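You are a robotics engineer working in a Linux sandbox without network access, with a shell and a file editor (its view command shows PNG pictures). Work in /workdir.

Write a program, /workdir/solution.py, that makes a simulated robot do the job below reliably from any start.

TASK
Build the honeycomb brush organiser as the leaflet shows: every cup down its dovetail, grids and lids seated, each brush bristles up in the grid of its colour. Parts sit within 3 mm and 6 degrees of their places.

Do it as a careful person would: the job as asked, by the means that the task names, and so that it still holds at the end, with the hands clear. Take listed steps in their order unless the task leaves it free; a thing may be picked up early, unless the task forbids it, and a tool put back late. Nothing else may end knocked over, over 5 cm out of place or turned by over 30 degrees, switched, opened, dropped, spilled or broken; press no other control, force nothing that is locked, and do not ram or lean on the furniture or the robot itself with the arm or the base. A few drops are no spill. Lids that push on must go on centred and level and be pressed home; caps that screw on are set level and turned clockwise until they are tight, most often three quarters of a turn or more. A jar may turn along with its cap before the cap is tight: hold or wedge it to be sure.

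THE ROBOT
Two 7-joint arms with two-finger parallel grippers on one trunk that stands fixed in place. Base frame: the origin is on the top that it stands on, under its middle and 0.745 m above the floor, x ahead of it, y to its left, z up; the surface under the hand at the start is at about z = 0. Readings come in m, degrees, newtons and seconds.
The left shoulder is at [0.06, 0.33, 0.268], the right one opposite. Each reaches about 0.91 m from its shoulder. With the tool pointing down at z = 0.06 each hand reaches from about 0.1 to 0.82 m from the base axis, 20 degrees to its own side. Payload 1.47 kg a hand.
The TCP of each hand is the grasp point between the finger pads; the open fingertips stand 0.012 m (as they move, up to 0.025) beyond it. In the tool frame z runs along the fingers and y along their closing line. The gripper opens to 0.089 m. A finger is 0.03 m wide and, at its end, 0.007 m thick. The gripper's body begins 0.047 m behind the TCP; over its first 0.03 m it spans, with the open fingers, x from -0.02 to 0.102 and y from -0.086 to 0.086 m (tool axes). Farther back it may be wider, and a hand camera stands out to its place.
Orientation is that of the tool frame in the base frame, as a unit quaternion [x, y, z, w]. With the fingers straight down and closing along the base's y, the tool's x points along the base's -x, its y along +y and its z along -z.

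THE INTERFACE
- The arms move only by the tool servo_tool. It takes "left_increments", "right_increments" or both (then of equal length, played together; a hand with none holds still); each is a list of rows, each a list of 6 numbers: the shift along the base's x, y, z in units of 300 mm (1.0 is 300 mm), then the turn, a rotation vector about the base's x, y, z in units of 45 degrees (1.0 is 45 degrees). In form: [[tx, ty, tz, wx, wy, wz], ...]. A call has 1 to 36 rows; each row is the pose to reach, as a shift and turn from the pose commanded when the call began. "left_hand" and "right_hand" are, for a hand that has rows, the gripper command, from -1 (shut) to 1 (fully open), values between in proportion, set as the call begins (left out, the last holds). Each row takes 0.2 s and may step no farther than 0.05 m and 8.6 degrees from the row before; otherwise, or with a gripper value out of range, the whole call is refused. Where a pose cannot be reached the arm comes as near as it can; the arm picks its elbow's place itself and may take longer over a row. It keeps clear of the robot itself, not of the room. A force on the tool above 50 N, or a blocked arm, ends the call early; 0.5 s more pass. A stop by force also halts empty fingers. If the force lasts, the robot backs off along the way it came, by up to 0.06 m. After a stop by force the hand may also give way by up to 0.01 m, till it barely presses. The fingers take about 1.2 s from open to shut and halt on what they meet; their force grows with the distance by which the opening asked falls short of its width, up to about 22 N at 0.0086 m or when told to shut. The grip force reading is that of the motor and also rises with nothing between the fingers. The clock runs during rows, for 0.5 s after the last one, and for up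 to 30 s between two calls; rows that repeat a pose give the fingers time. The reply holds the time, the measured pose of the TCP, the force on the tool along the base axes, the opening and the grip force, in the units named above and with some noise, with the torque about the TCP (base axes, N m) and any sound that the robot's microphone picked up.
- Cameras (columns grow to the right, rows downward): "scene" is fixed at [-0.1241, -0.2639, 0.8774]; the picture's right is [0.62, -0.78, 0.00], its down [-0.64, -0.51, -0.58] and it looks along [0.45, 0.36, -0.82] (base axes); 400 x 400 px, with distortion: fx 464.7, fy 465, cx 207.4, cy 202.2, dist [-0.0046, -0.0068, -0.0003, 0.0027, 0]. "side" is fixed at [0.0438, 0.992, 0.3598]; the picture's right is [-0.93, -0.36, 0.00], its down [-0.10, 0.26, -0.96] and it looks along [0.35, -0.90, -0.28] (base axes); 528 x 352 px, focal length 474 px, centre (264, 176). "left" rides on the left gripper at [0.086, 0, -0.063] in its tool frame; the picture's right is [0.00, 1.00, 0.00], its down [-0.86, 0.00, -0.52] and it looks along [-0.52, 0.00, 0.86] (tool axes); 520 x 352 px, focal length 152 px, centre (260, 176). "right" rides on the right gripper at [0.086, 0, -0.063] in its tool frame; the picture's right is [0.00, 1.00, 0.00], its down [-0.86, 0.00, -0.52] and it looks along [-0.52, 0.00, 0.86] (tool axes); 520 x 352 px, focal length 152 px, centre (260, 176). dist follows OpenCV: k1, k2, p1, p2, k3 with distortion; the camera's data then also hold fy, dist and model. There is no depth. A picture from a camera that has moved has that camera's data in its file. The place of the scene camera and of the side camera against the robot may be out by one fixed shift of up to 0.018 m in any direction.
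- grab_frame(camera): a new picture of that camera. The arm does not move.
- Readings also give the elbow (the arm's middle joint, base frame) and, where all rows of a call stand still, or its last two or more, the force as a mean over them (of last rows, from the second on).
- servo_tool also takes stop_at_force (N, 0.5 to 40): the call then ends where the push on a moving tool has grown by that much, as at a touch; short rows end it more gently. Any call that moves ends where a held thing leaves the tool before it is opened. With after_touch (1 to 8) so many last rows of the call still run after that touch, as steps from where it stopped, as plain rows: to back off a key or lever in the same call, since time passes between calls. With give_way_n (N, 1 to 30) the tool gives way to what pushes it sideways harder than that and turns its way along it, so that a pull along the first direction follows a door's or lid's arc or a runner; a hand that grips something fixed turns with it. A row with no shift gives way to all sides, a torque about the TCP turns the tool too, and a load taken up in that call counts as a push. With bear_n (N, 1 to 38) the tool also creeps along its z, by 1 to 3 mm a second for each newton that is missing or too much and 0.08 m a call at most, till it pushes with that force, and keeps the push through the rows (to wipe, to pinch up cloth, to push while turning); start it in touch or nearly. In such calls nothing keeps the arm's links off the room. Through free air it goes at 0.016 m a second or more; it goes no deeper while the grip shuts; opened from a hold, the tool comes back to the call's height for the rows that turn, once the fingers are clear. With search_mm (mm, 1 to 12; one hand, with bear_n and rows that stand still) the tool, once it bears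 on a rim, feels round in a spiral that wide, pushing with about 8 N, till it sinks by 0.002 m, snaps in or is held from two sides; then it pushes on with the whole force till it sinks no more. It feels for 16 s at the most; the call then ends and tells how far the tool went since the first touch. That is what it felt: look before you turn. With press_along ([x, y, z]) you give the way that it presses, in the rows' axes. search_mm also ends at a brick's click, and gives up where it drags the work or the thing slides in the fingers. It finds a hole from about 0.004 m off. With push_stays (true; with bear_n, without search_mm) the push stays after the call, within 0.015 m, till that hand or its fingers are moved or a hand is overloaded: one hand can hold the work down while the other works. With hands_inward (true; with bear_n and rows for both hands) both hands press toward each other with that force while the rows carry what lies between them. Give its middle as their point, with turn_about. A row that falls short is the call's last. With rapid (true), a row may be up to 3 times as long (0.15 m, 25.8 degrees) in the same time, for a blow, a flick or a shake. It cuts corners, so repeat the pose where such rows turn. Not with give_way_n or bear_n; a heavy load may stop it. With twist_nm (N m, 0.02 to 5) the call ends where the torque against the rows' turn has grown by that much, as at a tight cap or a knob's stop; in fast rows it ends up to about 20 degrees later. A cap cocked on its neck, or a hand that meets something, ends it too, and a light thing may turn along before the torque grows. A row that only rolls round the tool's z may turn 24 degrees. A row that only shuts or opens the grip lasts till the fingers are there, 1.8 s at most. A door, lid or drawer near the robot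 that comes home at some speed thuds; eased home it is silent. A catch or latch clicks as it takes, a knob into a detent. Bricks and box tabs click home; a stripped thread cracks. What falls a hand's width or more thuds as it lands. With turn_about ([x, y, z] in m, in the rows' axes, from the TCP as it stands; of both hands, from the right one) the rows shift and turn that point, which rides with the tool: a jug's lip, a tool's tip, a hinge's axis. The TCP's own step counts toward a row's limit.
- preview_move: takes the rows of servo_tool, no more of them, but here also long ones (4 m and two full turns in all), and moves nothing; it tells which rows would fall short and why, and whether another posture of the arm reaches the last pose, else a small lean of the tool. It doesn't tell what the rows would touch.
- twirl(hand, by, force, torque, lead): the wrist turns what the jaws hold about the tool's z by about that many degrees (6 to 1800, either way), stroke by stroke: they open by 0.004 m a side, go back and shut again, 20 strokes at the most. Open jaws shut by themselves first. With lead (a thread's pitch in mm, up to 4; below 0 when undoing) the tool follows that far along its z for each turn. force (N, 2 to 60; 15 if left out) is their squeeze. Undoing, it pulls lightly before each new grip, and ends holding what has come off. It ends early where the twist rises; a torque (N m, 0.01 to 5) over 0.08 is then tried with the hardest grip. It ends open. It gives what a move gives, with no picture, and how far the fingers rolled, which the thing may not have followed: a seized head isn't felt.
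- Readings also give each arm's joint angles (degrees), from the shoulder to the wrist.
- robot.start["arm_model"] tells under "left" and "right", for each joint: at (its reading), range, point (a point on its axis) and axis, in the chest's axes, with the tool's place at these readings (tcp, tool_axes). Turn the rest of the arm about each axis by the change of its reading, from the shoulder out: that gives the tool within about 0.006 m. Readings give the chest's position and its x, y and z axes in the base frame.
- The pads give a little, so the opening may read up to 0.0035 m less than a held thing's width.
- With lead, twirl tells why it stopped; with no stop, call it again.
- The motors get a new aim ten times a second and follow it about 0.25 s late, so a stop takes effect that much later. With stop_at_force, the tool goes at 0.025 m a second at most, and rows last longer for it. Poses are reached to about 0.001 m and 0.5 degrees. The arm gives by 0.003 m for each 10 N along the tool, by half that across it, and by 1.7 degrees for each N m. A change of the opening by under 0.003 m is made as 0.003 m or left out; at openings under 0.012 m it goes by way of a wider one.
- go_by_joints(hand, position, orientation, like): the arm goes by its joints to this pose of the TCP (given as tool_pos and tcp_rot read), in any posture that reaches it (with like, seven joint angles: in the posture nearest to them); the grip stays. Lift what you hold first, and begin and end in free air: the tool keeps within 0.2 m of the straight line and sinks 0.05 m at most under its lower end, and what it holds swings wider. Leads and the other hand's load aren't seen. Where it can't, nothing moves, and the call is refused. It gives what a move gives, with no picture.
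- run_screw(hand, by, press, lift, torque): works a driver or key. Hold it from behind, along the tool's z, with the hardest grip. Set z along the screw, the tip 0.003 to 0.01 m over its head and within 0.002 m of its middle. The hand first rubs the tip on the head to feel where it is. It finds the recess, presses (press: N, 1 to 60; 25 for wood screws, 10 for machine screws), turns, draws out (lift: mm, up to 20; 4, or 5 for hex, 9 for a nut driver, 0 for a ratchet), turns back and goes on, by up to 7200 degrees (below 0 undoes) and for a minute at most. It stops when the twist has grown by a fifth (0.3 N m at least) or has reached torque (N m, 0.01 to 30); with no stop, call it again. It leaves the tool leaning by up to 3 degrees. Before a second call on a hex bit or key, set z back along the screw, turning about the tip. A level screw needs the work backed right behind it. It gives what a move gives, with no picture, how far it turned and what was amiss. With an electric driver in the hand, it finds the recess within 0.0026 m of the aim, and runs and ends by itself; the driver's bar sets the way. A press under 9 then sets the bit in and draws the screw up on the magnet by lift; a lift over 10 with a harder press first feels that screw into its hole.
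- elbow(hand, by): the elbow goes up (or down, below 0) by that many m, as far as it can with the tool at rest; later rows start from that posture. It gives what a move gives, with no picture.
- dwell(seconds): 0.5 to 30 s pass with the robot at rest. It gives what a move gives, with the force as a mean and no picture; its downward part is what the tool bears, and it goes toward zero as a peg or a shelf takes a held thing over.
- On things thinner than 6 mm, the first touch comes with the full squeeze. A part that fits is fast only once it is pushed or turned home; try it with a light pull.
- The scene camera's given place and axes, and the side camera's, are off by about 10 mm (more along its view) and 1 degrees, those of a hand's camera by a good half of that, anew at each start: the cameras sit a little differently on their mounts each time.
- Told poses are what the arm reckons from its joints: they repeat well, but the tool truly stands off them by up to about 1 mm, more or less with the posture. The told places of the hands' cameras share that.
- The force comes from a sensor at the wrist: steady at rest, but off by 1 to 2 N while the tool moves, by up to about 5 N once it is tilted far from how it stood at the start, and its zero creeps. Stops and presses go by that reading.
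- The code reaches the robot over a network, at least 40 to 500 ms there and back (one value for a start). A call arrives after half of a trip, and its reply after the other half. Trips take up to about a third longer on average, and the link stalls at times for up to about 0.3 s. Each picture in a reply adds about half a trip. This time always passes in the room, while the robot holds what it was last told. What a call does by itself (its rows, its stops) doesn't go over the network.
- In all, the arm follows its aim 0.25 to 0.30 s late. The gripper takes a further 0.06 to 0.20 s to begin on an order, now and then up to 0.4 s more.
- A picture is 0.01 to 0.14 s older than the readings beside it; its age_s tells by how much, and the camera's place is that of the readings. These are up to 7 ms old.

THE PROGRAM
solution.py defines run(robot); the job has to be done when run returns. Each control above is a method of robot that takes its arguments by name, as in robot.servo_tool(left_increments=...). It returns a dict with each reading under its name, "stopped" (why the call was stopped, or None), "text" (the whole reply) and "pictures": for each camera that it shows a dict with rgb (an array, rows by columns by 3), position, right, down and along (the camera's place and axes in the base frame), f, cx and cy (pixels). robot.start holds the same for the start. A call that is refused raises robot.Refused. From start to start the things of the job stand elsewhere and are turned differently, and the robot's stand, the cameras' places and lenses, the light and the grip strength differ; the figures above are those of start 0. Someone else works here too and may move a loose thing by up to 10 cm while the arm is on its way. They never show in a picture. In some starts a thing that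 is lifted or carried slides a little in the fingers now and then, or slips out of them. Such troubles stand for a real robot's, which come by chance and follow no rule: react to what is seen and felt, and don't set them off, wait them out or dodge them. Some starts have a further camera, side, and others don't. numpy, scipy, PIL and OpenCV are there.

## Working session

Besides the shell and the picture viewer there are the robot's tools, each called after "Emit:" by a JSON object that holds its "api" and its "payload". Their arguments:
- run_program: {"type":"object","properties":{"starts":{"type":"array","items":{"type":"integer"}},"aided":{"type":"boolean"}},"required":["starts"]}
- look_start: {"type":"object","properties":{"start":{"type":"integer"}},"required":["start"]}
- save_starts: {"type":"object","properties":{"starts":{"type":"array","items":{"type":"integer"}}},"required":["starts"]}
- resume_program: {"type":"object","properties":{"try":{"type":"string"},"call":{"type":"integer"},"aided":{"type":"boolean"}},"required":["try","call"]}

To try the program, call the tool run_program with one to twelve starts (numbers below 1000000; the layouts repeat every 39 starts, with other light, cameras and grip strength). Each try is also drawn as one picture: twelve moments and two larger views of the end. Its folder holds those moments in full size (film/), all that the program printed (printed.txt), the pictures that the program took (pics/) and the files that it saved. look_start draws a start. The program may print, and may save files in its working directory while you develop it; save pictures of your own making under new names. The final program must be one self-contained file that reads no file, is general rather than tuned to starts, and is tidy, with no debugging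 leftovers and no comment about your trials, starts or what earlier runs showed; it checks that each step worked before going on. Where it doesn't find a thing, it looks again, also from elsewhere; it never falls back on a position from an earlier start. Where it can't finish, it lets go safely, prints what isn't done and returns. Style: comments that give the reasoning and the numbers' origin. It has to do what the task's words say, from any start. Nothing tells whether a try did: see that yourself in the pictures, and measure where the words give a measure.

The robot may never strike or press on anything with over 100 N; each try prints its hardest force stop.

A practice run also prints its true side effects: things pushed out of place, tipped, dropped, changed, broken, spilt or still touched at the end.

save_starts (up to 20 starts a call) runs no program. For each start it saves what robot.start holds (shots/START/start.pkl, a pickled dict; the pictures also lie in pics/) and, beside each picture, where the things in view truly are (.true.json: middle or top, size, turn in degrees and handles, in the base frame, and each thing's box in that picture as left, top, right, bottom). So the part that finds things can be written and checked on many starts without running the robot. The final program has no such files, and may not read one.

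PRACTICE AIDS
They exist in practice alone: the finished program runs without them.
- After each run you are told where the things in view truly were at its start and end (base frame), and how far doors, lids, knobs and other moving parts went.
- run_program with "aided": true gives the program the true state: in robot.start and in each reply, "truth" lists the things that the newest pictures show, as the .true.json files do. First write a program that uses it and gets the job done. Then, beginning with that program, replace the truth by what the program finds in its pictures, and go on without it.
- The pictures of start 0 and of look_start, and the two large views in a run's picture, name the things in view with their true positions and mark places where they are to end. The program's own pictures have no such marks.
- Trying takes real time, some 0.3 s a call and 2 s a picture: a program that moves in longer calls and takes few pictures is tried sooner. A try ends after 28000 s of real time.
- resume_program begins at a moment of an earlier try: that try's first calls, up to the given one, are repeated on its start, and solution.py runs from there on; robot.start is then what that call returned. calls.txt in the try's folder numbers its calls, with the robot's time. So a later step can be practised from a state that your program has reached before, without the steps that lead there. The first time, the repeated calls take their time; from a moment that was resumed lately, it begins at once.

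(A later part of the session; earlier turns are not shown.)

```bash
cd /workdir && cat src/h_job.py
```

```text
# ----------------------------------------------------------------------------
# The organiser, as the leaflet shows it.
# ----------------------------------------------------------------------------
class Slot:
    """A place in the organiser, given from the part that carries it. period: the turn after which a part is alike."""

    def __init__(self, kind, base, offset, period):
        self.kind, self.base, self.offset, self.period = kind, base, offset, period
        self.thing = None

    @property
    def pose(self):
        return self.base.thing.pose @ self.offset

    @property
    def depth(self):
        """How far a part goes down from where it would land if it missed."""
        if self.kind in BRUSHES:
            return LID_TOP - self.offset[2, 3]
        return HUB_TOP - PLATE_TOP if self.kind in CUPS else PLUG

    def targets(self):
        """The part's equal poses, each with its cost. The last cup's neighbours leave the fingers no
        room to take it all the way: it is let go with its rail wholly in the dovetail."""
        if self.kind in CUPS:
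            return [(self.pose, 0)] + [(lifted(self.pose, lift), 1 + 100 * lift) for lift in (0.014, 0.017, 0.020)]
        return [(self.pose @ spin(z=turn), 0) for turn in range(0, 360, self.period)]

    def feelers(self, outward, ahead, misses):
        """The offsets at which to try for the opening, given the ways out from the hub and toward the camera."""
        if self.kind in CUPS:       # not farther out, where the rail would pass its slot by
            way, steps = outward, [(0, 0), (-1.8, 0), (0, 1.8), (0, -1.8)]
        elif self.kind in COVERS:   # a plug finds its way from 1.2 mm off; a picture errs most along the line of sight
            way, steps = ahead, [(0, 0), (-1.7, 0), (1.7, 0), (-3.4, 0), (3.4, 0), *itertools.product((-0.9, 0.9, -2.6, 2.6), (-1.5, 1.5))]
        else:                       # a hole takes a tip from 3.3 mm off; after a first miss, the tip is measured again
            way, steps = ahead, [(0, 0), (3.5, 0), (-3.5, 0), (0, 3.5), (0, -3.5)][:5 if misses else 1]
        return [(heading(bearing(way)) * along + heading(bearing(way) + 90) * across) / 1000 for along, across in steps]

    def distance(self, place):
        """How far the middle of a part at place is from where it belongs."""
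        middle = UP * SHAPES[self.kind].middle[2]
        return np.linalg.norm(apply(place, middle) - apply(self.pose, middle))

    def settle(self, views, others):
        """Fit a part within the play that it has in this place. From a single start, the fit might
        take the inner edge of a cup's 2.5 mm wall for the outer."""
        shape, lean = SHAPES[self.kind], 1 if self.kind in BRUSHES else 0.01
        starts = [self.pose @ shift(*aside) for aside in [(0, 0), *polygon(0.002, 4)]]
        fits = [refine(shape, start, views, others, (1, 1, 0.01, lean, lean, 1.5), NARROW) for start in starts]
        fits = [fit for fit in fits if self.distance(fit.pose) < 0.004] or [judge(shape, self.pose, views, others)]
        return max(fits, key=lambda fit: fit.support - 15 * self.distance(fit.pose))    # the nearer, in a near tie

    def seat(self, thing):
        self.thing, thing.slot = thing, self

    def vacate(self):
        self.thing.slot, self.thing = None, None


def leaflet_steps(stand):
    """The leaflet's steps, each a list of slots. Angles are about the hub: 0 is to the right, 90 the back."""
    root = Slot("stand", None, None, 60)
    root.seat(stand)
    cups = {angle: Slot(kind, root, spin(z=angle) @ shift(SEAT_RADIUS, 0, PLATE_TOP) @ spin(z=180), 360)
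            for kind, angles in (("tall", (60, 120)), ("medium", (0, 180)), ("low", (240, 300))) for angle in angles}
    covers = [Slot(kind, cups[angle], shift(z=CUP_HEIGHT[cups[angle].kind] - PLUG) @ spin(z=180 - angle), 60 if kind == "lid" else 120)
              for kind, angle in (("lid", 240), ("lid", 300), ("lid", 0), ("lid", 180), ("black grid", 120), ("purple grid", 60))]
    floor = CUP_FLOOR + PLUG - CUP_HEIGHT["tall"]
    brushes = [Slot(grid.kind.replace("grid", "brush"), grid, pose(heading(hole) * HOLE_RING + UP * floor), 15)
               for grid in covers[4:] for hole in HOLE_ANGLES]
    return [[slot for slot in cups.values() if slot.kind == kind] for kind in CUPS] + [covers, brushes]


def resting_places(thing, spots):
    """Poses, with their costs, in which a part can be put down to be taken anew: upright if the hand
    can manage it, else as near to that as will do, and not turned as it was the last times."""
    if thing.kind in CUPS:      # on its side, it lies on a flat other than the rail's
        ways = [(0, 0, 0)] + [(90, roll, 4) for roll in (60, 120, 180, 240, 300) if tilt_of(thing.pose) > 45]
    elif thing.kind in COVERS:  # from 60 degrees it drops back onto its plug; at 72 it stands on edge, at 141 on its knob
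        ways = [(0, 0, 0)] + [(tilt, roll, tilt / 15) for tilt in (25, 45, 60, 72, 141) for roll in range(0, 360, 30)
                              if tilt < tilt_of(thing.pose) + 5]
    else:
        ways = [(90, roll, 0) for roll in range(0, 360, 15)]
    places = []
    for (rank, spot), (tilt, roll, cost), yaw in itertools.product(enumerate(spots), ways, range(0, 360, 45)):
        place = pose(spot, rotation((0, 0, yaw)) @ rotation((0, tilt, 0)) @ rotation((0, 0, roll))) @ shift(*-thing.shape.middle)
        cost += 0.3 * rank + 2 * sum(gap_between(place, earlier)[1] < 25 for earlier in thing.rested)
        places.append((lifted(place, -apply(place, thing.shape.skin)[:, 2].min()), cost))
    return places


# ----------------------------------------------------------------------------
# The job.
# ----------------------------------------------------------------------------
TRIES = 9           # for one slot; putting a part down to take it anew counts as one
ROUNDS = 3          # of building and inspecting
TOUCH = 5           # N: well above the 1 to 2 N by which the reading is off in motion


class Job:
    def __init__(self, robot):
        self.arms = [Arm(robot, "left"), Arm(robot, "right")]
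        self.world = World()
        self.planner = Planner(self.world, self.arms)
        self.busy = self.arms[1]    # the one arm that is not at rest
        self.steps, self.doubtful = [], []
        self.scans = 0
        self.lost_at = None         # where a part was last known that has gone from there

    # Getting about.
    def use(self, arm):
        if arm is not self.busy:
            self.travel(self.planner.rests[self.busy])
            self.busy = arm

    def move(self, arm, goal, near):
        """Swing the arm to goal, in a posture near the given one."""
        self.use(arm)
        joints = arm.solve(goal, near)
        stops = arm.allows(joints) and self.planner.route(arm, goal, joints)
        log("travel", arm.name, show(goal), np.round(joints).astype(int).tolist() if stops else None, stops and len(stops)) #DEV
        if not stops:
            raise Unreachable("the %s arm has no clear way to its goal" % arm.name)
        for stop in stops:
            before = arm.tool, arm.joints
            try:
                arm.swing(goal if stop is stops[-1] else arm.forward(stop)[0], stop)
            except Blocked:     # go back the way it came, and keep away from there
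                self.planner.bumps.append(arm.links(arm.joints)[2][-1])
                arm.swing(*before)
                raise

    def travel(self, station, goal=None):
        """Go to a station, or to a goal above it; one that proves out of reach is not planned for again."""
        try:
            self.move(station.arm, station.tool if goal is None else goal, station.joints)
        except Unreachable:
            self.planner.refused.append(station)
            raise

    def rise(self, arm, stand_off=0.0):
        """Draw the hand back along its fingers, then lift it above the things."""
        backed = arm.aim @ shift(z=-stand_off)
        goal = self.planner.above(backed, arm.gap, self.planner.space(arm.held), load_of(arm.held, arm.grasp))
        if stand_off:
            arm.glide(backed, 0.06)
        if gap_between(goal, backed)[0] > 0.002:
            arm.glide(goal, 0.1)

    def peek(self, arm, point, height, back, sides, pitch):
        """A picture from a viewpoint, as a list: empty if the arm cannot get there."""
        station = self.planner.viewpoint(arm, point, height, back, sides, pitch)
        with contextlib.suppress(Unreachable):
            if station:
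                self.travel(station)
                return [arm.look()]
        return []

    def look_round(self, arm, point, count=3, back=0.08, pitch=5):
        """Pictures of a point from several sides. The lens is wide: the hand need not come nearer than 0.26 m to its foot."""
        way = (point - arm.shoulder) * (1, 1, 0)
        point = point + unit(way) * max(0, 0.26 - np.linalg.norm(way))
        outward = bearing(way) + 25 * (self.scans % 3)
        sides = np.linspace(-120, 120, count) * (1 if (arm.joints[6] > 0) == (arm.name == "right") else -1)
        return [view for side in sides
                for view in self.peek(arm, point, 0.25, back, outward + side + np.array([0, 25, -25]), pitch)]

    def look_over(self, arm, point):
        """The same from above and then aslant, which shows heights and how the brushes lean."""
        return self.look_round(arm, point, 3) + self.look_round(arm, point, 4, 0.17, -15)

    def nearer_arm(self, point):
        return self.busy if self.busy.held else self.arms[int(point[1] < -0.05)]

    # Finding things.
    def scan(self, arm):
        """Pictures from 0.3 m up, in a zigzag over the arm's half of the table. Each new scan takes other places."""
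        ys = np.arange(0.1, 0.7, 0.08) if arm.name == "left" else np.arange(-0.36, 0.1, 0.08)
        views = []
        for k, y in enumerate(ys + 0.02 * (self.scans // 2)):
            point = np.array([0.25 if (k + self.scans) % 2 else 0.41, y, 0])
            views += self.peek(arm, point, 0.3, 0, bearing(arm.shoulder - point) + np.array([35, -35, 80, -80]), 15)
        return views

    def calibrate(self, arm, middle, views):
        """Take the hub from four sides and slants, and fit the camera's place on the hand to that."""
        outward = bearing(middle - arm.shoulder)
        for side, pitch, back, height in ((120, 10, 0.02, 0.29), (40, -25, 0.07, 0.23), (-40, 0, 0.05, 0.275), (-120, -25, 0.09, 0.23)):
            side *= 1 if arm.name == "left" else -1
            # Where the robot itself is in the way, the view is turned a little or taken from farther out.
            for aside, turn in itertools.product(((0, 0, 0), (0.05, 0, 0), (0.05, -0.05, 0), (0.1, -0.05, 0)), (0, 30, -30)):
                taken = self.peek(arm, middle + aside, height, back, [outward + side + turn], pitch)
                views += taken
                if taken:
                    break
        fits = [(view, find_stand([view], middle, 0.025)) for view in views
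                if view.arm is arm and np.linalg.norm((view.camera[:3, 3] - middle)[:2]) < 0.2]
        sightings = [(view, fit.pose) for view, fit in fits if fit]
        if len(sightings) < 2:
            raise Setback("the %s camera does not see the stand well enough" % arm.name)
        if self.world.stand:
            fit = calibrate(arm, sightings, self.world.stand.pose, 0.7)
        else:
            start = upright(np.median([place[:3, 3] for _, place in sightings], axis=0) * (1, 1, 0), yaw_of(sightings[-1][1]))
            fit = calibrate(arm, sightings, start, 10)
        log("calibrated", arm.name, len(sightings), "%.2f" % fit.support, show(fit.pose), diff(np.eye(4), arm.camera_error)) #DEV
        if fit.support < 0.45:
            arm.camera_error = np.eye(4)
            raise Setback("the %s camera's views of the stand do not agree" % arm.name)
        return fit.pose

    def survey(self):
        """Find the stand, calibrate both cameras on it, and find the leaflet and the parts."""
        left, right = self.arms
        self.world.things.clear()
        self.world.stand = None
        views = self.scan(left)
        fits = [find_stand([view], view.camera[:3, 3], 0.16) for view in views if view.camera[1, 3] < 0.45]
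        fit = max(filter(None, fits), key=lambda fit: fit.support * np.sqrt(fit.seen), default=None)
        if not fit:
            raise Setback("the stand is not in sight")
        place = self.calibrate(left, fit.pose[:3, 3] * (1, 1, 0), views)
        # The stand is alike from six sides. Its back, for the tall cups, is the side away from the robot.
        self.world.stand = self.world.add("stand", like_turn(place, spin(z=-90)))
        views += self.scan(right)
        self.calibrate(right, place[:3, 3], views)
        leaflet = find_leaflet(views)
        if not leaflet:
            raise Setback("the leaflet is not in sight")
        self.world.add("leaflet", leaflet.pose)
        self.world.note_table(views)
        self.steps = leaflet_steps(self.world.stand)
        self.world.seek(views, CUPS + COVERS)
        self.report() #DEV
        brushes = self.world.of_kind(*BRUSHES)
        if brushes and any(map(self.world.missing, BRUSHES)):     # in their rack they hide each other
            self.search_near(np.mean([brush.middle for brush in brushes], axis=0), ())
        if any(map(self.world.missing, KIT)):
            self.search_table(CUPS + COVERS)

    def report(self): #DEV
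        log("world", "; ".join(t.kind + show(t.pose) + (str(t.votes.round().astype(int).tolist()) if t.kind in CUPS else "") for t in self.world.things), "missing", [k for k in KIT if self.world.missing(k)]) #DEV

    def search_table(self, may_lie):
        self.scans += 1
        views = [view for arm in (self.busy, self.planner.other(self.busy)) for view in self.scan(arm)]
        self.world.review(views)
        self.world.seek(views, may_lie)
        self.report() #DEV

    def search_near(self, point, may_lie=KIT):
        """Look for missing parts round a point: someone may have moved one by 0.1 m, or it fell there."""
        views = self.look_round(self.nearer_arm(point), point, 4)
        self.world.review(views)
        self.world.seek(views, may_lie, point, 0.15)
        self.report() #DEV

    def lose(self, thing, why):
        self.world.things.remove(thing)
        self.lost_at = thing.middle
        raise Setback("the %s %s" % (thing.kind, why))

    def sight(self, arm, thing):
        """Settle a loose part's pose in a new picture."""
        view, others, before = arm.look(), self.world.bodies(thing), thing.pose
        slack = (2, 2, 1, 1.5, 1.5, 0.01) if thing.kind in BRUSHES else (3, 3, 2, 3, 3, 4)
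        fit = refine(fitting_shape(thing.kind), thing.pose, [view], others, slack)
        log("sight", thing.kind, "%.2f %d" % (fit.support, fit.seen), "like %.2f" % likeness(thing.kind, fit.pose, [view], others), diff(before, fit.pose)) #DEV
        if fit.support < REFUTED:
< truncated lines 272-428 >
...([view], self.world.bodies(base))
            log("base %.2f %d" % (fit.support, fit.seen), diff(base.pose, fit.pose), truly(Thing(base.kind, fit.pose))) #DEV
            if fit.support > PLAUSIBLE and fit.seen > 15:
                # A grid is seen so much aslant that the picture is worth no more than the knowledge of its seat.
                base.pose = between(slot.base.pose, fit.pose, 0.5 if slot.kind in BRUSHES else 1)
        return sure

    def insert(self, slot, k, station, misses):
        arm = station.arm
        thing, space = arm.held, self.planner.space(arm.held)
        lift = slot.targets()[k][0][2, 3] - slot.pose[2, 3]

        def over(height, out=0.0):
            """The tool's pose with the part at height above its seat, and that far out from the hub."""
            outward = unit((slot.pose - self.world.stand.pose)[:3, 3] * (1, 1, 0))
            return pose(UP * (height - lift) + outward * out) @ slot.targets()[k][0] @ arm.grasp.tool

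        self.travel(station, self.planner.above(station.tool, arm.gap, space, load_of(thing, arm.grasp)))
        if not (self.aim_at(arm, slot) or self.show_held(arm) or thing.kind in BRUSHES):
            raise Setback("the %s does not show in the fingers as it should" % thing.kind)
        station.check(over(lift))
        # Wait just above what borders on the way down; a cover, higher, so as not to hide its cup.
        wait = space.top(slot.pose[:3, 3], 0.009 if slot.kind in BRUSHES else 0.036) + 0.007 - slot.pose[2, 3]
        wait = max(wait, 0.042 * (slot.kind in COVERS))
        # A neighbour may lean 3 mm into the way. So cups and covers come down farther out, and move in at the last.
        out = 0.006 * (slot.kind not in BRUSHES)
        if not arm.can_follow([over(wait, out), over(lift)]):
            self.planner.refused.append(station)
            raise Unreachable("the %s hand cannot get down to the stand" % arm.name)
        for _ in range(3):
            arm.glide(over(wait, out), 0.08)
            self.aim_at(arm, slot)
            station.check(over(lift))
            distance, angle = gap_between(arm.tool, over(wait, out))
            if distance < 0.002 and angle < 1.5:
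                break
        entry = slot.depth + 0.006
        if arm.probe(over(entry, out), TOUCH) > 0.004:
            raise Setback("something is in the way of the %s" % thing.kind)
        for aside in slot.feelers(unit((over(0, 1) - over(0))[:3, 3]), arm.aim[:3, 0], misses):
            arm.settle(pose(aside) @ over(entry))
            log("entry", np.round(aside * 1000, 1), diff(over(entry), arm.tool), arm.force) #DEV
            if (self.lower_brush if slot.kind in BRUSHES else self.push_home)(arm, slot, over(lift)):
                break
            arm.glide(lifted(arm.aim, over(entry)[2, 3] - arm.aim[2, 3]))
        else:
            raise Setback("the %s does not find its way in" % thing.kind)
        self.let_go(arm)
        view = arm.look()
        self.follow_stand(arm, view)
        # Taking a part out again is the greater risk, so one picture alone does not condemn it.
        if not (self.is_seated(thing, slot, [view]) or self.is_seated(thing, slot, self.look_over(arm, thing.middle))):
            thing.votes[:], self.lost_at = 0, thing.middle
            raise Setback("the %s is not seated" % thing.kind)
        slot.seat(thing)

    def push_home(self, arm, slot, seat):
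        """Lower a cup or cover until it bears, with the tool about at seat. False if it does not enter."""
        def short():
            return arm.tool[2, 3] - seat[2, 3]

        def height():
            return (arm.tool @ inverse(arm.grasp.tool))[2, 3] - slot.pose[2, 3]

        def guided():
            """A cup with its whole rail in the dovetail slides home by itself, however it binds in the hand."""
            return slot.kind in CUPS and height() < HUB_TOP - PLATE_TOP - RAIL_TOP + 0.003

        def lower(force, **options):
            arm.probe(lifted(arm.aim, seat[2, 3] - beyond - arm.aim[2, 3]), force, **options)
            log("lower", force, diff(seat, arm.tool), arm.force) #DEV

        # One camera judges heights to 3 mm. So aim that far past the seat, unless the part is to be let go above it.
        beyond = 0.003 * (height() - short() < 0.005)
        lower(TOUCH)
        if height() > slot.depth - 0.003:
            lower(2 * TOUCH)        # enough for a chamfer to push a cup along its play
        if height() > slot.depth - 0.003:
            return False
        # What has entered and rubs is pushed harder, the hand yielding sideways so that it does not bind.
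        if short() > 0.0015 or slot.kind in COVERS:
            lower(12, give_way_n=2)
        if short() > 0.003 and not guided():
            lower(25, give_way_n=2)
        if short() > 0.0045 and slot.kind in COVERS:     # it has only dipped in on one side
            return False
        if short() > 0.0045 and not guided() or np.linalg.norm((arm.tool - seat)[:2, 3]) > 0.005:
            raise Setback("the %s does not go down into its place" % slot.kind)
        return True

    def lower_brush(self, arm, slot, seat):
        """Lower a brush onto the cup's floor. False if it lands on the grid instead."""
        def lower(height, *touch, **options):
            arm.probe(lifted(arm.aim, seat[2, 3] + height - arm.aim[2, 3]), *touch, **options)
            log("lower", touch, diff(seat, arm.tool), arm.force) #DEV
            return arm.tool[2, 3] - seat[2, 3] - height < 0.004

        # A stop takes 0.25 s. At 8 mm a second the push stays so light that the brush does not pivot in the fingers.
        if not lower(slot.depth - 0.009, 3, 0.008):
            return False
        if not (lower(0.003, TOUCH) or lower(0.003, 2 * TOUCH, give_way_n=1.5)):
            raise Setback("the %s does not go down into its place" % slot.kind)
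        lower(-0.002, 2.5, 0.005)       # a brush that drops the last millimetre may come to lean
        return True

    def is_seated(self, thing, slot, views):
        """Measure a part against its place. Once in, its fit holds it within 1.5 mm, and the pictures add up to 2.5 mm."""
        others, brush = self.world.bodies(thing), thing.kind in BRUSHES
        # It lies anywhere between where it was let go and its seat.
        fall = thing.pose[2, 3] - slot.pose[2, 3]
        free = max((refine(thing.shape, lifted(thing.pose, -drop), views, others, (2, 2, 3, 3, 3, 0.01 if brush else 3))
                    for drop in np.linspace(fall, 0, int(abs(fall) / 0.004) + 1)), key=lambda fit: fit.support)
        home = slot.settle(views, others)
        angle = tilt_of(free.pose) if brush else gap_between(like_turn(free.pose, slot.pose, slot.period), slot.pose)[1]
        near = slot.distance(free.pose) < 0.004 and angle < 5
        middle = shift(*thing.shape.middle * UP) #DEV
        log("seated?", thing.kind, "%.2f %d" % (free.support, free.seen), diff(slot.pose @ middle, like_turn(free.pose, slot.pose, slot.period) @ middle), "home %.2f" % home.support, diff(slot.pose @ middle, home.pose @ middle)) #DEV
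        # A fit that strays counts only if it is clearly the better. Thin brushes, which hide each other, bear least.
        seated = max(home.support, free.support) > PLAUSIBLE - 0.1 * brush and (near or home.support > free.support - 0.06)
        if seated and thing.kind in CUPS:   # it has to be mouth up, and a rail that shows on an outer side is not in the dovetail
            rail = sum(rail_votes(thing.kind, home.pose, view, others) for view in views)
            mouth = sum(mouth_vote(thing.kind, home.pose, view, others) for view in views)
            log("rail after", rail.round().astype(int).tolist(), "mouth %.0f" % mouth) #DEV
            seated = rail[2:5].max() < SURE and mouth > -SURE / 2
        if seated or free.support > PLAUSIBLE:
            thing.pose = (home if seated else free).pose
        return seated

    # The order of work.
    def in_the_way(self, slot):
        """Loose parts that lie in a slot or over it."""
        reach = 0.012 if slot.kind in BRUSHES else 0.036
        return [thing for thing in self.world.loose() if thing is not self.busy.held
                and np.hypot(*(thing.skin - slot.pose[:3, 3]).T[:2]).min() < reach]

    def fetch(self, slot):
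        """Take a part for the slot; failing that, one that has to be put elsewhere first."""
        if self.lost_at is not None:
            point, self.lost_at = self.lost_at, None
            self.search_near(point)
        for thing in self.in_the_way(slot):     # one that slipped, or was doubted, may be in its place after all
            if thing.kind == slot.kind and self.is_seated(thing, slot, self.look_over(self.arms[0], thing.middle)):
                return slot.seat(thing)
        if not self.world.loose(slot.kind):
            self.search_table([slot.kind])
        parts, blockers = self.world.loose(slot.kind), self.in_the_way(slot)
        if not parts:
            raise Setback("no %s is in sight" % slot.kind)
        for cup in parts if slot.kind in CUPS else ():
            self.study(cup)
        way = self.planner.transfer([part for part in parts if set(blockers) <= {part}], slot.targets(), self.busy)
        for thing in blockers + parts:
            way = way or self.way_to_rest(thing, slot)
        for thing in [] if way else blockers + parts:
            push = (lies(thing.pose) or thing.kind not in BRUSHES) and self.planner.shove(thing)
            if push:
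                log("SHOVE", thing.kind, show(thing.pose), show(push[0].tool), push[1]) #DEV
                self.shove(thing, *push)
        for thing in self.world.loose(*CUPS, *COVERS):      # a neighbour may be what leaves no room
            if thing not in parts and min(np.linalg.norm(thing.middle - part.middle) for part in parts) < 0.1:
                way = way or self.way_to_rest(thing, slot)
        if not way:
            self.search_near(parts[0].middle)
            raise Setback("no grasp fits a %s" % slot.kind)
        thing, grasp, station, _, end = way
        log("PICK", thing.kind, show(thing.pose), station.arm.name, "grasp", show(grasp.tool @ spin(x=180)), "cost %.1f %.1f %.1f" % (grasp.cost, station.cost, end.cost), "F" * int(station.joints[5] < 0), "to", show(end.tool @ inverse(grasp.tool))) #DEV
        self.pick(thing, grasp, station)

    def deliver(self, slot, misses):
        """Fit the held part. Where that is not on, or has failed again and again, put it down to take it anew."""
        arm = self.busy
        patience = 1 if arm.held.in_doubt else 4    # a cup whose rail was hidden may be turned wrongly
        way = (arm.held.kind == slot.kind and misses < patience and not self.in_the_way(slot)
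               and self.planner.transfer([arm.held], slot.targets(), arm))
        if way:
            self.insert(slot, way[3], way[4], misses)
        else:
            self.put_down(arm, slot)

    def recover(self):
        """After a setback: learn whether the hand still holds its part, and lift it clear."""
        arm = self.busy
        if arm.held:
            arm.set_gap(0)
            if arm.gap < 0.004:
                self.world.things.remove(arm.held)
                self.lost_at, arm.held = arm.tool[:3, 3], None
                print("The part has slipped out of the fingers.")
        self.rise(arm)

    def attempt(self, step):
        try:
            step()
            return True
        except (Setback, ValueError) as setback:    # a fit that has nothing to go by fails with the latter
            print("Setback: %s." % setback)
            if isinstance(setback, ValueError): print("CRASH", _tb.format_exc()) #DEV
            self.count = getattr(self, "count", 0) + 1 #DEV
            if self.count > 22: raise SystemError("dev abort") #DEV
        try:
            self.recover()
        except Setback as setback:
            print("Setback: %s." % setback)
        return False

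    def fill(self, slot):
        misses = 0
        for _ in range(TRIES):
            if slot.thing or not slot.base.thing:
                return
            if not self.busy.held:
                misses = 0
                self.attempt(lambda: self.fetch(slot))
            if self.busy.held:
                misses += not self.attempt(lambda: self.deliver(slot, misses))

    def slots(self):
        return [slot for step in self.steps for slot in step]

    def inspect(self):
        """Look the organiser over from all round, and take up again what is out of its place."""
        middle = self.world.stand.pose[:3, 3]
        views = self.look_over(self.arms[0], middle)
        if not (self.world.track_stand(views) or self.world.track_stand(views, search_round=True)):
            raise Setback("the stand is not where it was")
        self.doubtful = []
        for slot in reversed(self.slots()):
            thing = slot.thing
            if (thing and judge(thing.shape, thing.pose, views, self.world.bodies(thing)).seen > 25
                    and not self.is_seated(thing, slot, views)):
                if any(other.thing and other.base is slot for other in self.slots()):
                    self.doubtful.append(slot)      # it carries others, which sit well
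                else:
                    slot.vacate()
                    thing.votes[:], self.lost_at = 0, middle

    def empty_hand(self):
        """Put down what is held; failing a good spot, right where the hand is, by touch."""
        arm = self.busy
        for _ in range(2):
            if arm.held:
                self.attempt(lambda: self.put_down(arm))
        if arm.held:
            arm.probe(lifted(arm.aim, -lowest(arm.aim, arm.gap, load_of(arm.held, arm.grasp))), 3)
            self.let_go(arm)

    def work(self):
        for self.scans in range(3):
            if self.attempt(self.survey):
                break
        for _ in range(ROUNDS if self.steps else 0):
            for step in self.steps:
                for slot in self.planner.order([slot for slot in step if slot.base.thing and not slot.thing]):
                    self.fill(slot)
            self.attempt(self.empty_hand)
            self.attempt(self.inspect)
            if all(slot.thing for slot in self.slots()):
                break

    def finish(self):
        self.attempt(self.recover)
        self.attempt(self.empty_hand)
        self.attempt(lambda: self.travel(self.planner.rests[self.busy]))
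        undone = [slot.kind for slot in self.slots() if not slot.thing or slot in self.doubtful]
        if not self.steps:
            print("Not done: nothing is built, as the stand or the leaflet was not found.")
        elif undone:
            print("Not done: these parts are not in their places: %s." % ", ".join(undone))
        else:
            print("Done: all 18 parts are in their places.")


def run(robot):
    job = Job(robot)
    global JOB; JOB = job #DEV
    try:
        job.work()
    finally:
        job.count = -9 #DEV
        job.finish()
```

```bash
cd /workdir && sed -n 262,432p src/h_job.py
```

```text
        self.lost_at = thing.middle
        raise Setback("the %s %s" % (thing.kind, why))

    def sight(self, arm, thing):
        """Settle a loose part's pose in a new picture."""
        view, others, before = arm.look(), self.world.bodies(thing), thing.pose
        slack = (2, 2, 1, 1.5, 1.5, 0.01) if thing.kind in BRUSHES else (3, 3, 2, 3, 3, 4)
        fit = refine(fitting_shape(thing.kind), thing.pose, [view], others, slack)
        log("sight", thing.kind, "%.2f %d" % (fit.support, fit.seen), "like %.2f" % likeness(thing.kind, fit.pose, [view], others), diff(before, fit.pose)) #DEV
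        if fit.support < REFUTED:
            self.lose(thing, "is not where it was")
        # One picture tells a thin rod's distance to 1 mm, half as well as the earlier ones from several sides.
        if thing.kind not in BRUSHES or np.linalg.norm(apply(fit.pose, thing.shape.middle) - thing.middle) > 0.0025:
            thing.pose = fit.pose
        if thing.kind in CUPS:
            thing.weigh([view], others)
            log("rail", thing.votes.round().astype(int).tolist()) #DEV
        if gap_between(before, thing.pose)[1] > 20:
            raise Setback("the %s is turned otherwise than it seemed" % thing.kind)

    def study(self, cup):
        """Make sure of a cup's rail and mouth: look along one that lies, and from all round if doubt remains."""
        arm, others = self.nearer_arm(cup.middle), self.world.bodies(cup)
        for end in (0, 180) if lies(cup.pose) else ():
            sides = bearing(cup.pose[:3, 2]) % 180 + end + np.array([0, 20, -20, 40, -40])
            cup.weigh(self.peek(arm, cup.middle, 0.2, 0.19, sides, -15), others)
            log("ends", show(cup.pose), cup.votes.round().astype(int).tolist()) #DEV
        if cup.in_doubt:
            cup.weigh(self.look_round(arm, cup.middle), others)
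            log("more rail", cup.votes.round().astype(int).tolist()) #DEV

    def follow_stand(self, arm, view):
        if not self.world.track_stand([view]):
            self.rise(arm)
            self.world.track_stand(self.look_round(arm, self.world.stand.pose[:3, 3]), search_round=True)
            raise Setback("the stand is not where it was")

    def sight_held(self, arm, view):
        """Measure how the part sits in the fingers. Tells whether that is sure; a brush's tip has to be where expected."""
        thing, grasp = arm.held, arm.grasp
        if arm.gap < grasp.width - 0.005:
            raise Setback("the fingers have closed further")
        if thing.kind in BRUSHES and not grasp.firm:     # held square on, it lies along the picture's edge
            return False
        before = view.tool @ inverse(grasp.taken) #DEV
        if thing.kind in BRUSHES:
            thing.pose, tip = fit_held_brush(thing.shape, view, grasp.tool)
            sure = tip is not None and abs(tip) < 0.002
        else:
            # Each fit starts anew from how the part was taken, so that the pictures' errors do not add up.
            fit, slid = fit_held(thing.shape, view, grasp.taken, 5 if thing.kind in COVERS else 0.7)
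            thing.pose, sure = fit.pose, fit.support > REFUTED
            if slid:
                grasp.taken = inverse(fit.pose) @ view.tool
                log("slid") #DEV
        log("held", thing.kind, diff(inverse(view.tool) @ before, inverse(view.tool) @ thing.pose), truly(thing)) #DEV
        grasp.tool = inverse(thing.pose) @ view.tool
        return sure

    def show_held(self, arm):
        """Hold the part at other places until it stands out against what lies behind it. Tells whether it did."""
        start, joints, sure = arm.aim, arm.joints, False
        aside = np.cross(UP, start[:3, 0])
        for rise, across in ((0.04, 0), (0.02, 0.05), (0.02, -0.05), (0.08, 0), (0.06, 0.1), (0.06, -0.1)):
            with contextlib.suppress(Unreachable):
                if not sure:
                    self.move(arm, pose(UP * rise + unit(aside) * across) @ start, joints)
                    sure = self.sight_held(arm, arm.look())
        self.move(arm, start, joints)
        return sure

    # Taking and leaving parts.
    def pick(self, thing, grasp, station):
        arm = station.arm

        def backed():
            return thing.pose @ grasp.tool @ shift(z=-grasp.stand_off)

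        self.travel(station, self.planner.above(lifted(backed(), 0.04), grasp.opening, self.planner.space()))
        arm.set_gap(grasp.opening)
        self.sight(arm, thing)
        if not arm.can_follow([backed(), thing.pose @ grasp.tool]):
            self.planner.refused.append(station)
            raise Unreachable("the %s hand cannot get down to the %s" % (arm.name, thing.kind))
        arm.glide(backed(), 0.1)
        self.sight(arm, thing)
        if gap_between(arm.tool, backed())[0] > 0.0015:
            arm.glide(backed())
        left = arm.probe(thing.pose @ grasp.tool, TOUCH)
        log("down", diff(thing.pose @ grasp.tool, arm.tool), arm.force) #DEV
        if left > 0.003:
            self.planner.blocked.append(thing.pose @ grasp.tool)
            self.rise(arm, grasp.stand_off)
            self.lose(thing, "or something beside it stopped the fingers")
        arm.set_gap(0)
        log("grip %.4f" % arm.gap, arm.force) #DEV
        if not -0.0045 < arm.gap - grasp.width < 0.003:     # the pads give by up to 3.5 mm
            arm.set_gap(grasp.opening)
            self.rise(arm, grasp.stand_off)
            self.lose(thing, "is not between the fingers")
        # The jaws centre the part, whatever the pictures said.
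        held = inverse(arm.tool) @ thing.pose
        held[1, 3] = inverse(grasp.tool)[1, 3]
        held[:3, :3] = grasp.tool[:3, :3].T
        arm.held, arm.grasp = thing, copy.copy(grasp)
        arm.grasp.tool = arm.grasp.taken = inverse(held)
        self.rise(arm)

    def let_go(self, arm):
        thing, grasp = arm.held, arm.grasp
        thing.pose = arm.tool @ inverse(grasp.tool)
        arm.held = None
        arm.set_gap(grasp.width + RELEASE)
        self.rise(arm, grasp.stand_off)
        return thing

    def way_to_rest(self, thing, slot):
        """The way to a free spot of the table: if it can be had, to one from which the part can be taken
        on to its slot; else to one at which it can be stood up; else to any."""
        space = self.planner.space(thing)
        places = [(place, cost) for place, cost in resting_places(thing, self.world.free_spots(thing))
                  if thing.kind not in BRUSHES or space.round_points(apply(place, thing.shape.skin[::4]), 0.03) > 0.02]
        goals = [([place for place in places if tilt_of(place[0]) < 1][:16], False)]
        if slot and slot.kind == thing.kind:
            goals.insert(0, (slot.targets(), True))
        for targets, firm in goals:
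            holds = self.planner.holds(thing, targets, firm)
            way = holds and self.planner.transfer([thing], places, self.busy, False, holds)
            if way:
                return way
        return self.planner.transfer([thing], places, self.busy, False)

    def shove(self, thing, station, push):
        arm = station.arm
        self.travel(station, self.planner.above(station.tool, 0, self.planner.space()))
        arm.set_gap(0)
        if arm.probe(station.tool, 3) < 0.003:
            arm.probe(pose(push) @ station.tool, 3)
        self.planner.blocked.append(station.tool)   # if the part is still there, this way is of no use
        self.rise(arm)
        self.lose(thing, "had to be pushed into the open")

    def put_down(self, arm, slot=None):
        thing, way = arm.held, self.way_to_rest(arm.held, slot)
        if not way:
            raise Setback("there is no spot to put the %s down" % thing.kind)
        _, grasp, _, _, station = way
        place = station.tool @ inverse(grasp.tool)
        log("put down", thing.kind, show(place)) #DEV
        self.travel(station, self.planner.above(station.tool, arm.gap, self.planner.space(thing), load_of(thing, grasp)))
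        sure = self.sight_held(arm, arm.look())
        station.check(place @ grasp.tool)
        if sure:
            arm.glide(lifted(place @ grasp.tool, 0.025), 0.1)
        arm.probe(lifted(place @ grasp.tool, -0.001), 3)
        self.let_go(arm)
        thing.rested.append(place)
        self.sight(arm, thing)

    def aim_at(self, arm, slot):
        """Measure the held part and its place in one picture, so that the camera's errors cancel."""
        view = arm.look()
        sure = self.sight_held(arm, view)
        self.follow_stand(arm, view)
        base = slot.base.thing
        if base is not self.world.stand:
            fit = slot.base.settle([view], self.world.bodies(base))
            log("base %.2f %d" % (fit.support, fit.seen), diff(base.pose, fit.pose), truly(Thing(base.kind, fit.pose))) #DEV
            if fit.support > PLAUSIBLE and fit.seen > 15:
                # A grid is seen so much aslant that the picture is worth no more than the knowledge of its seat.
                base.pose = between(slot.base.pose, fit.pose, 0.5 if slot.kind in BRUSHES else 1)
```

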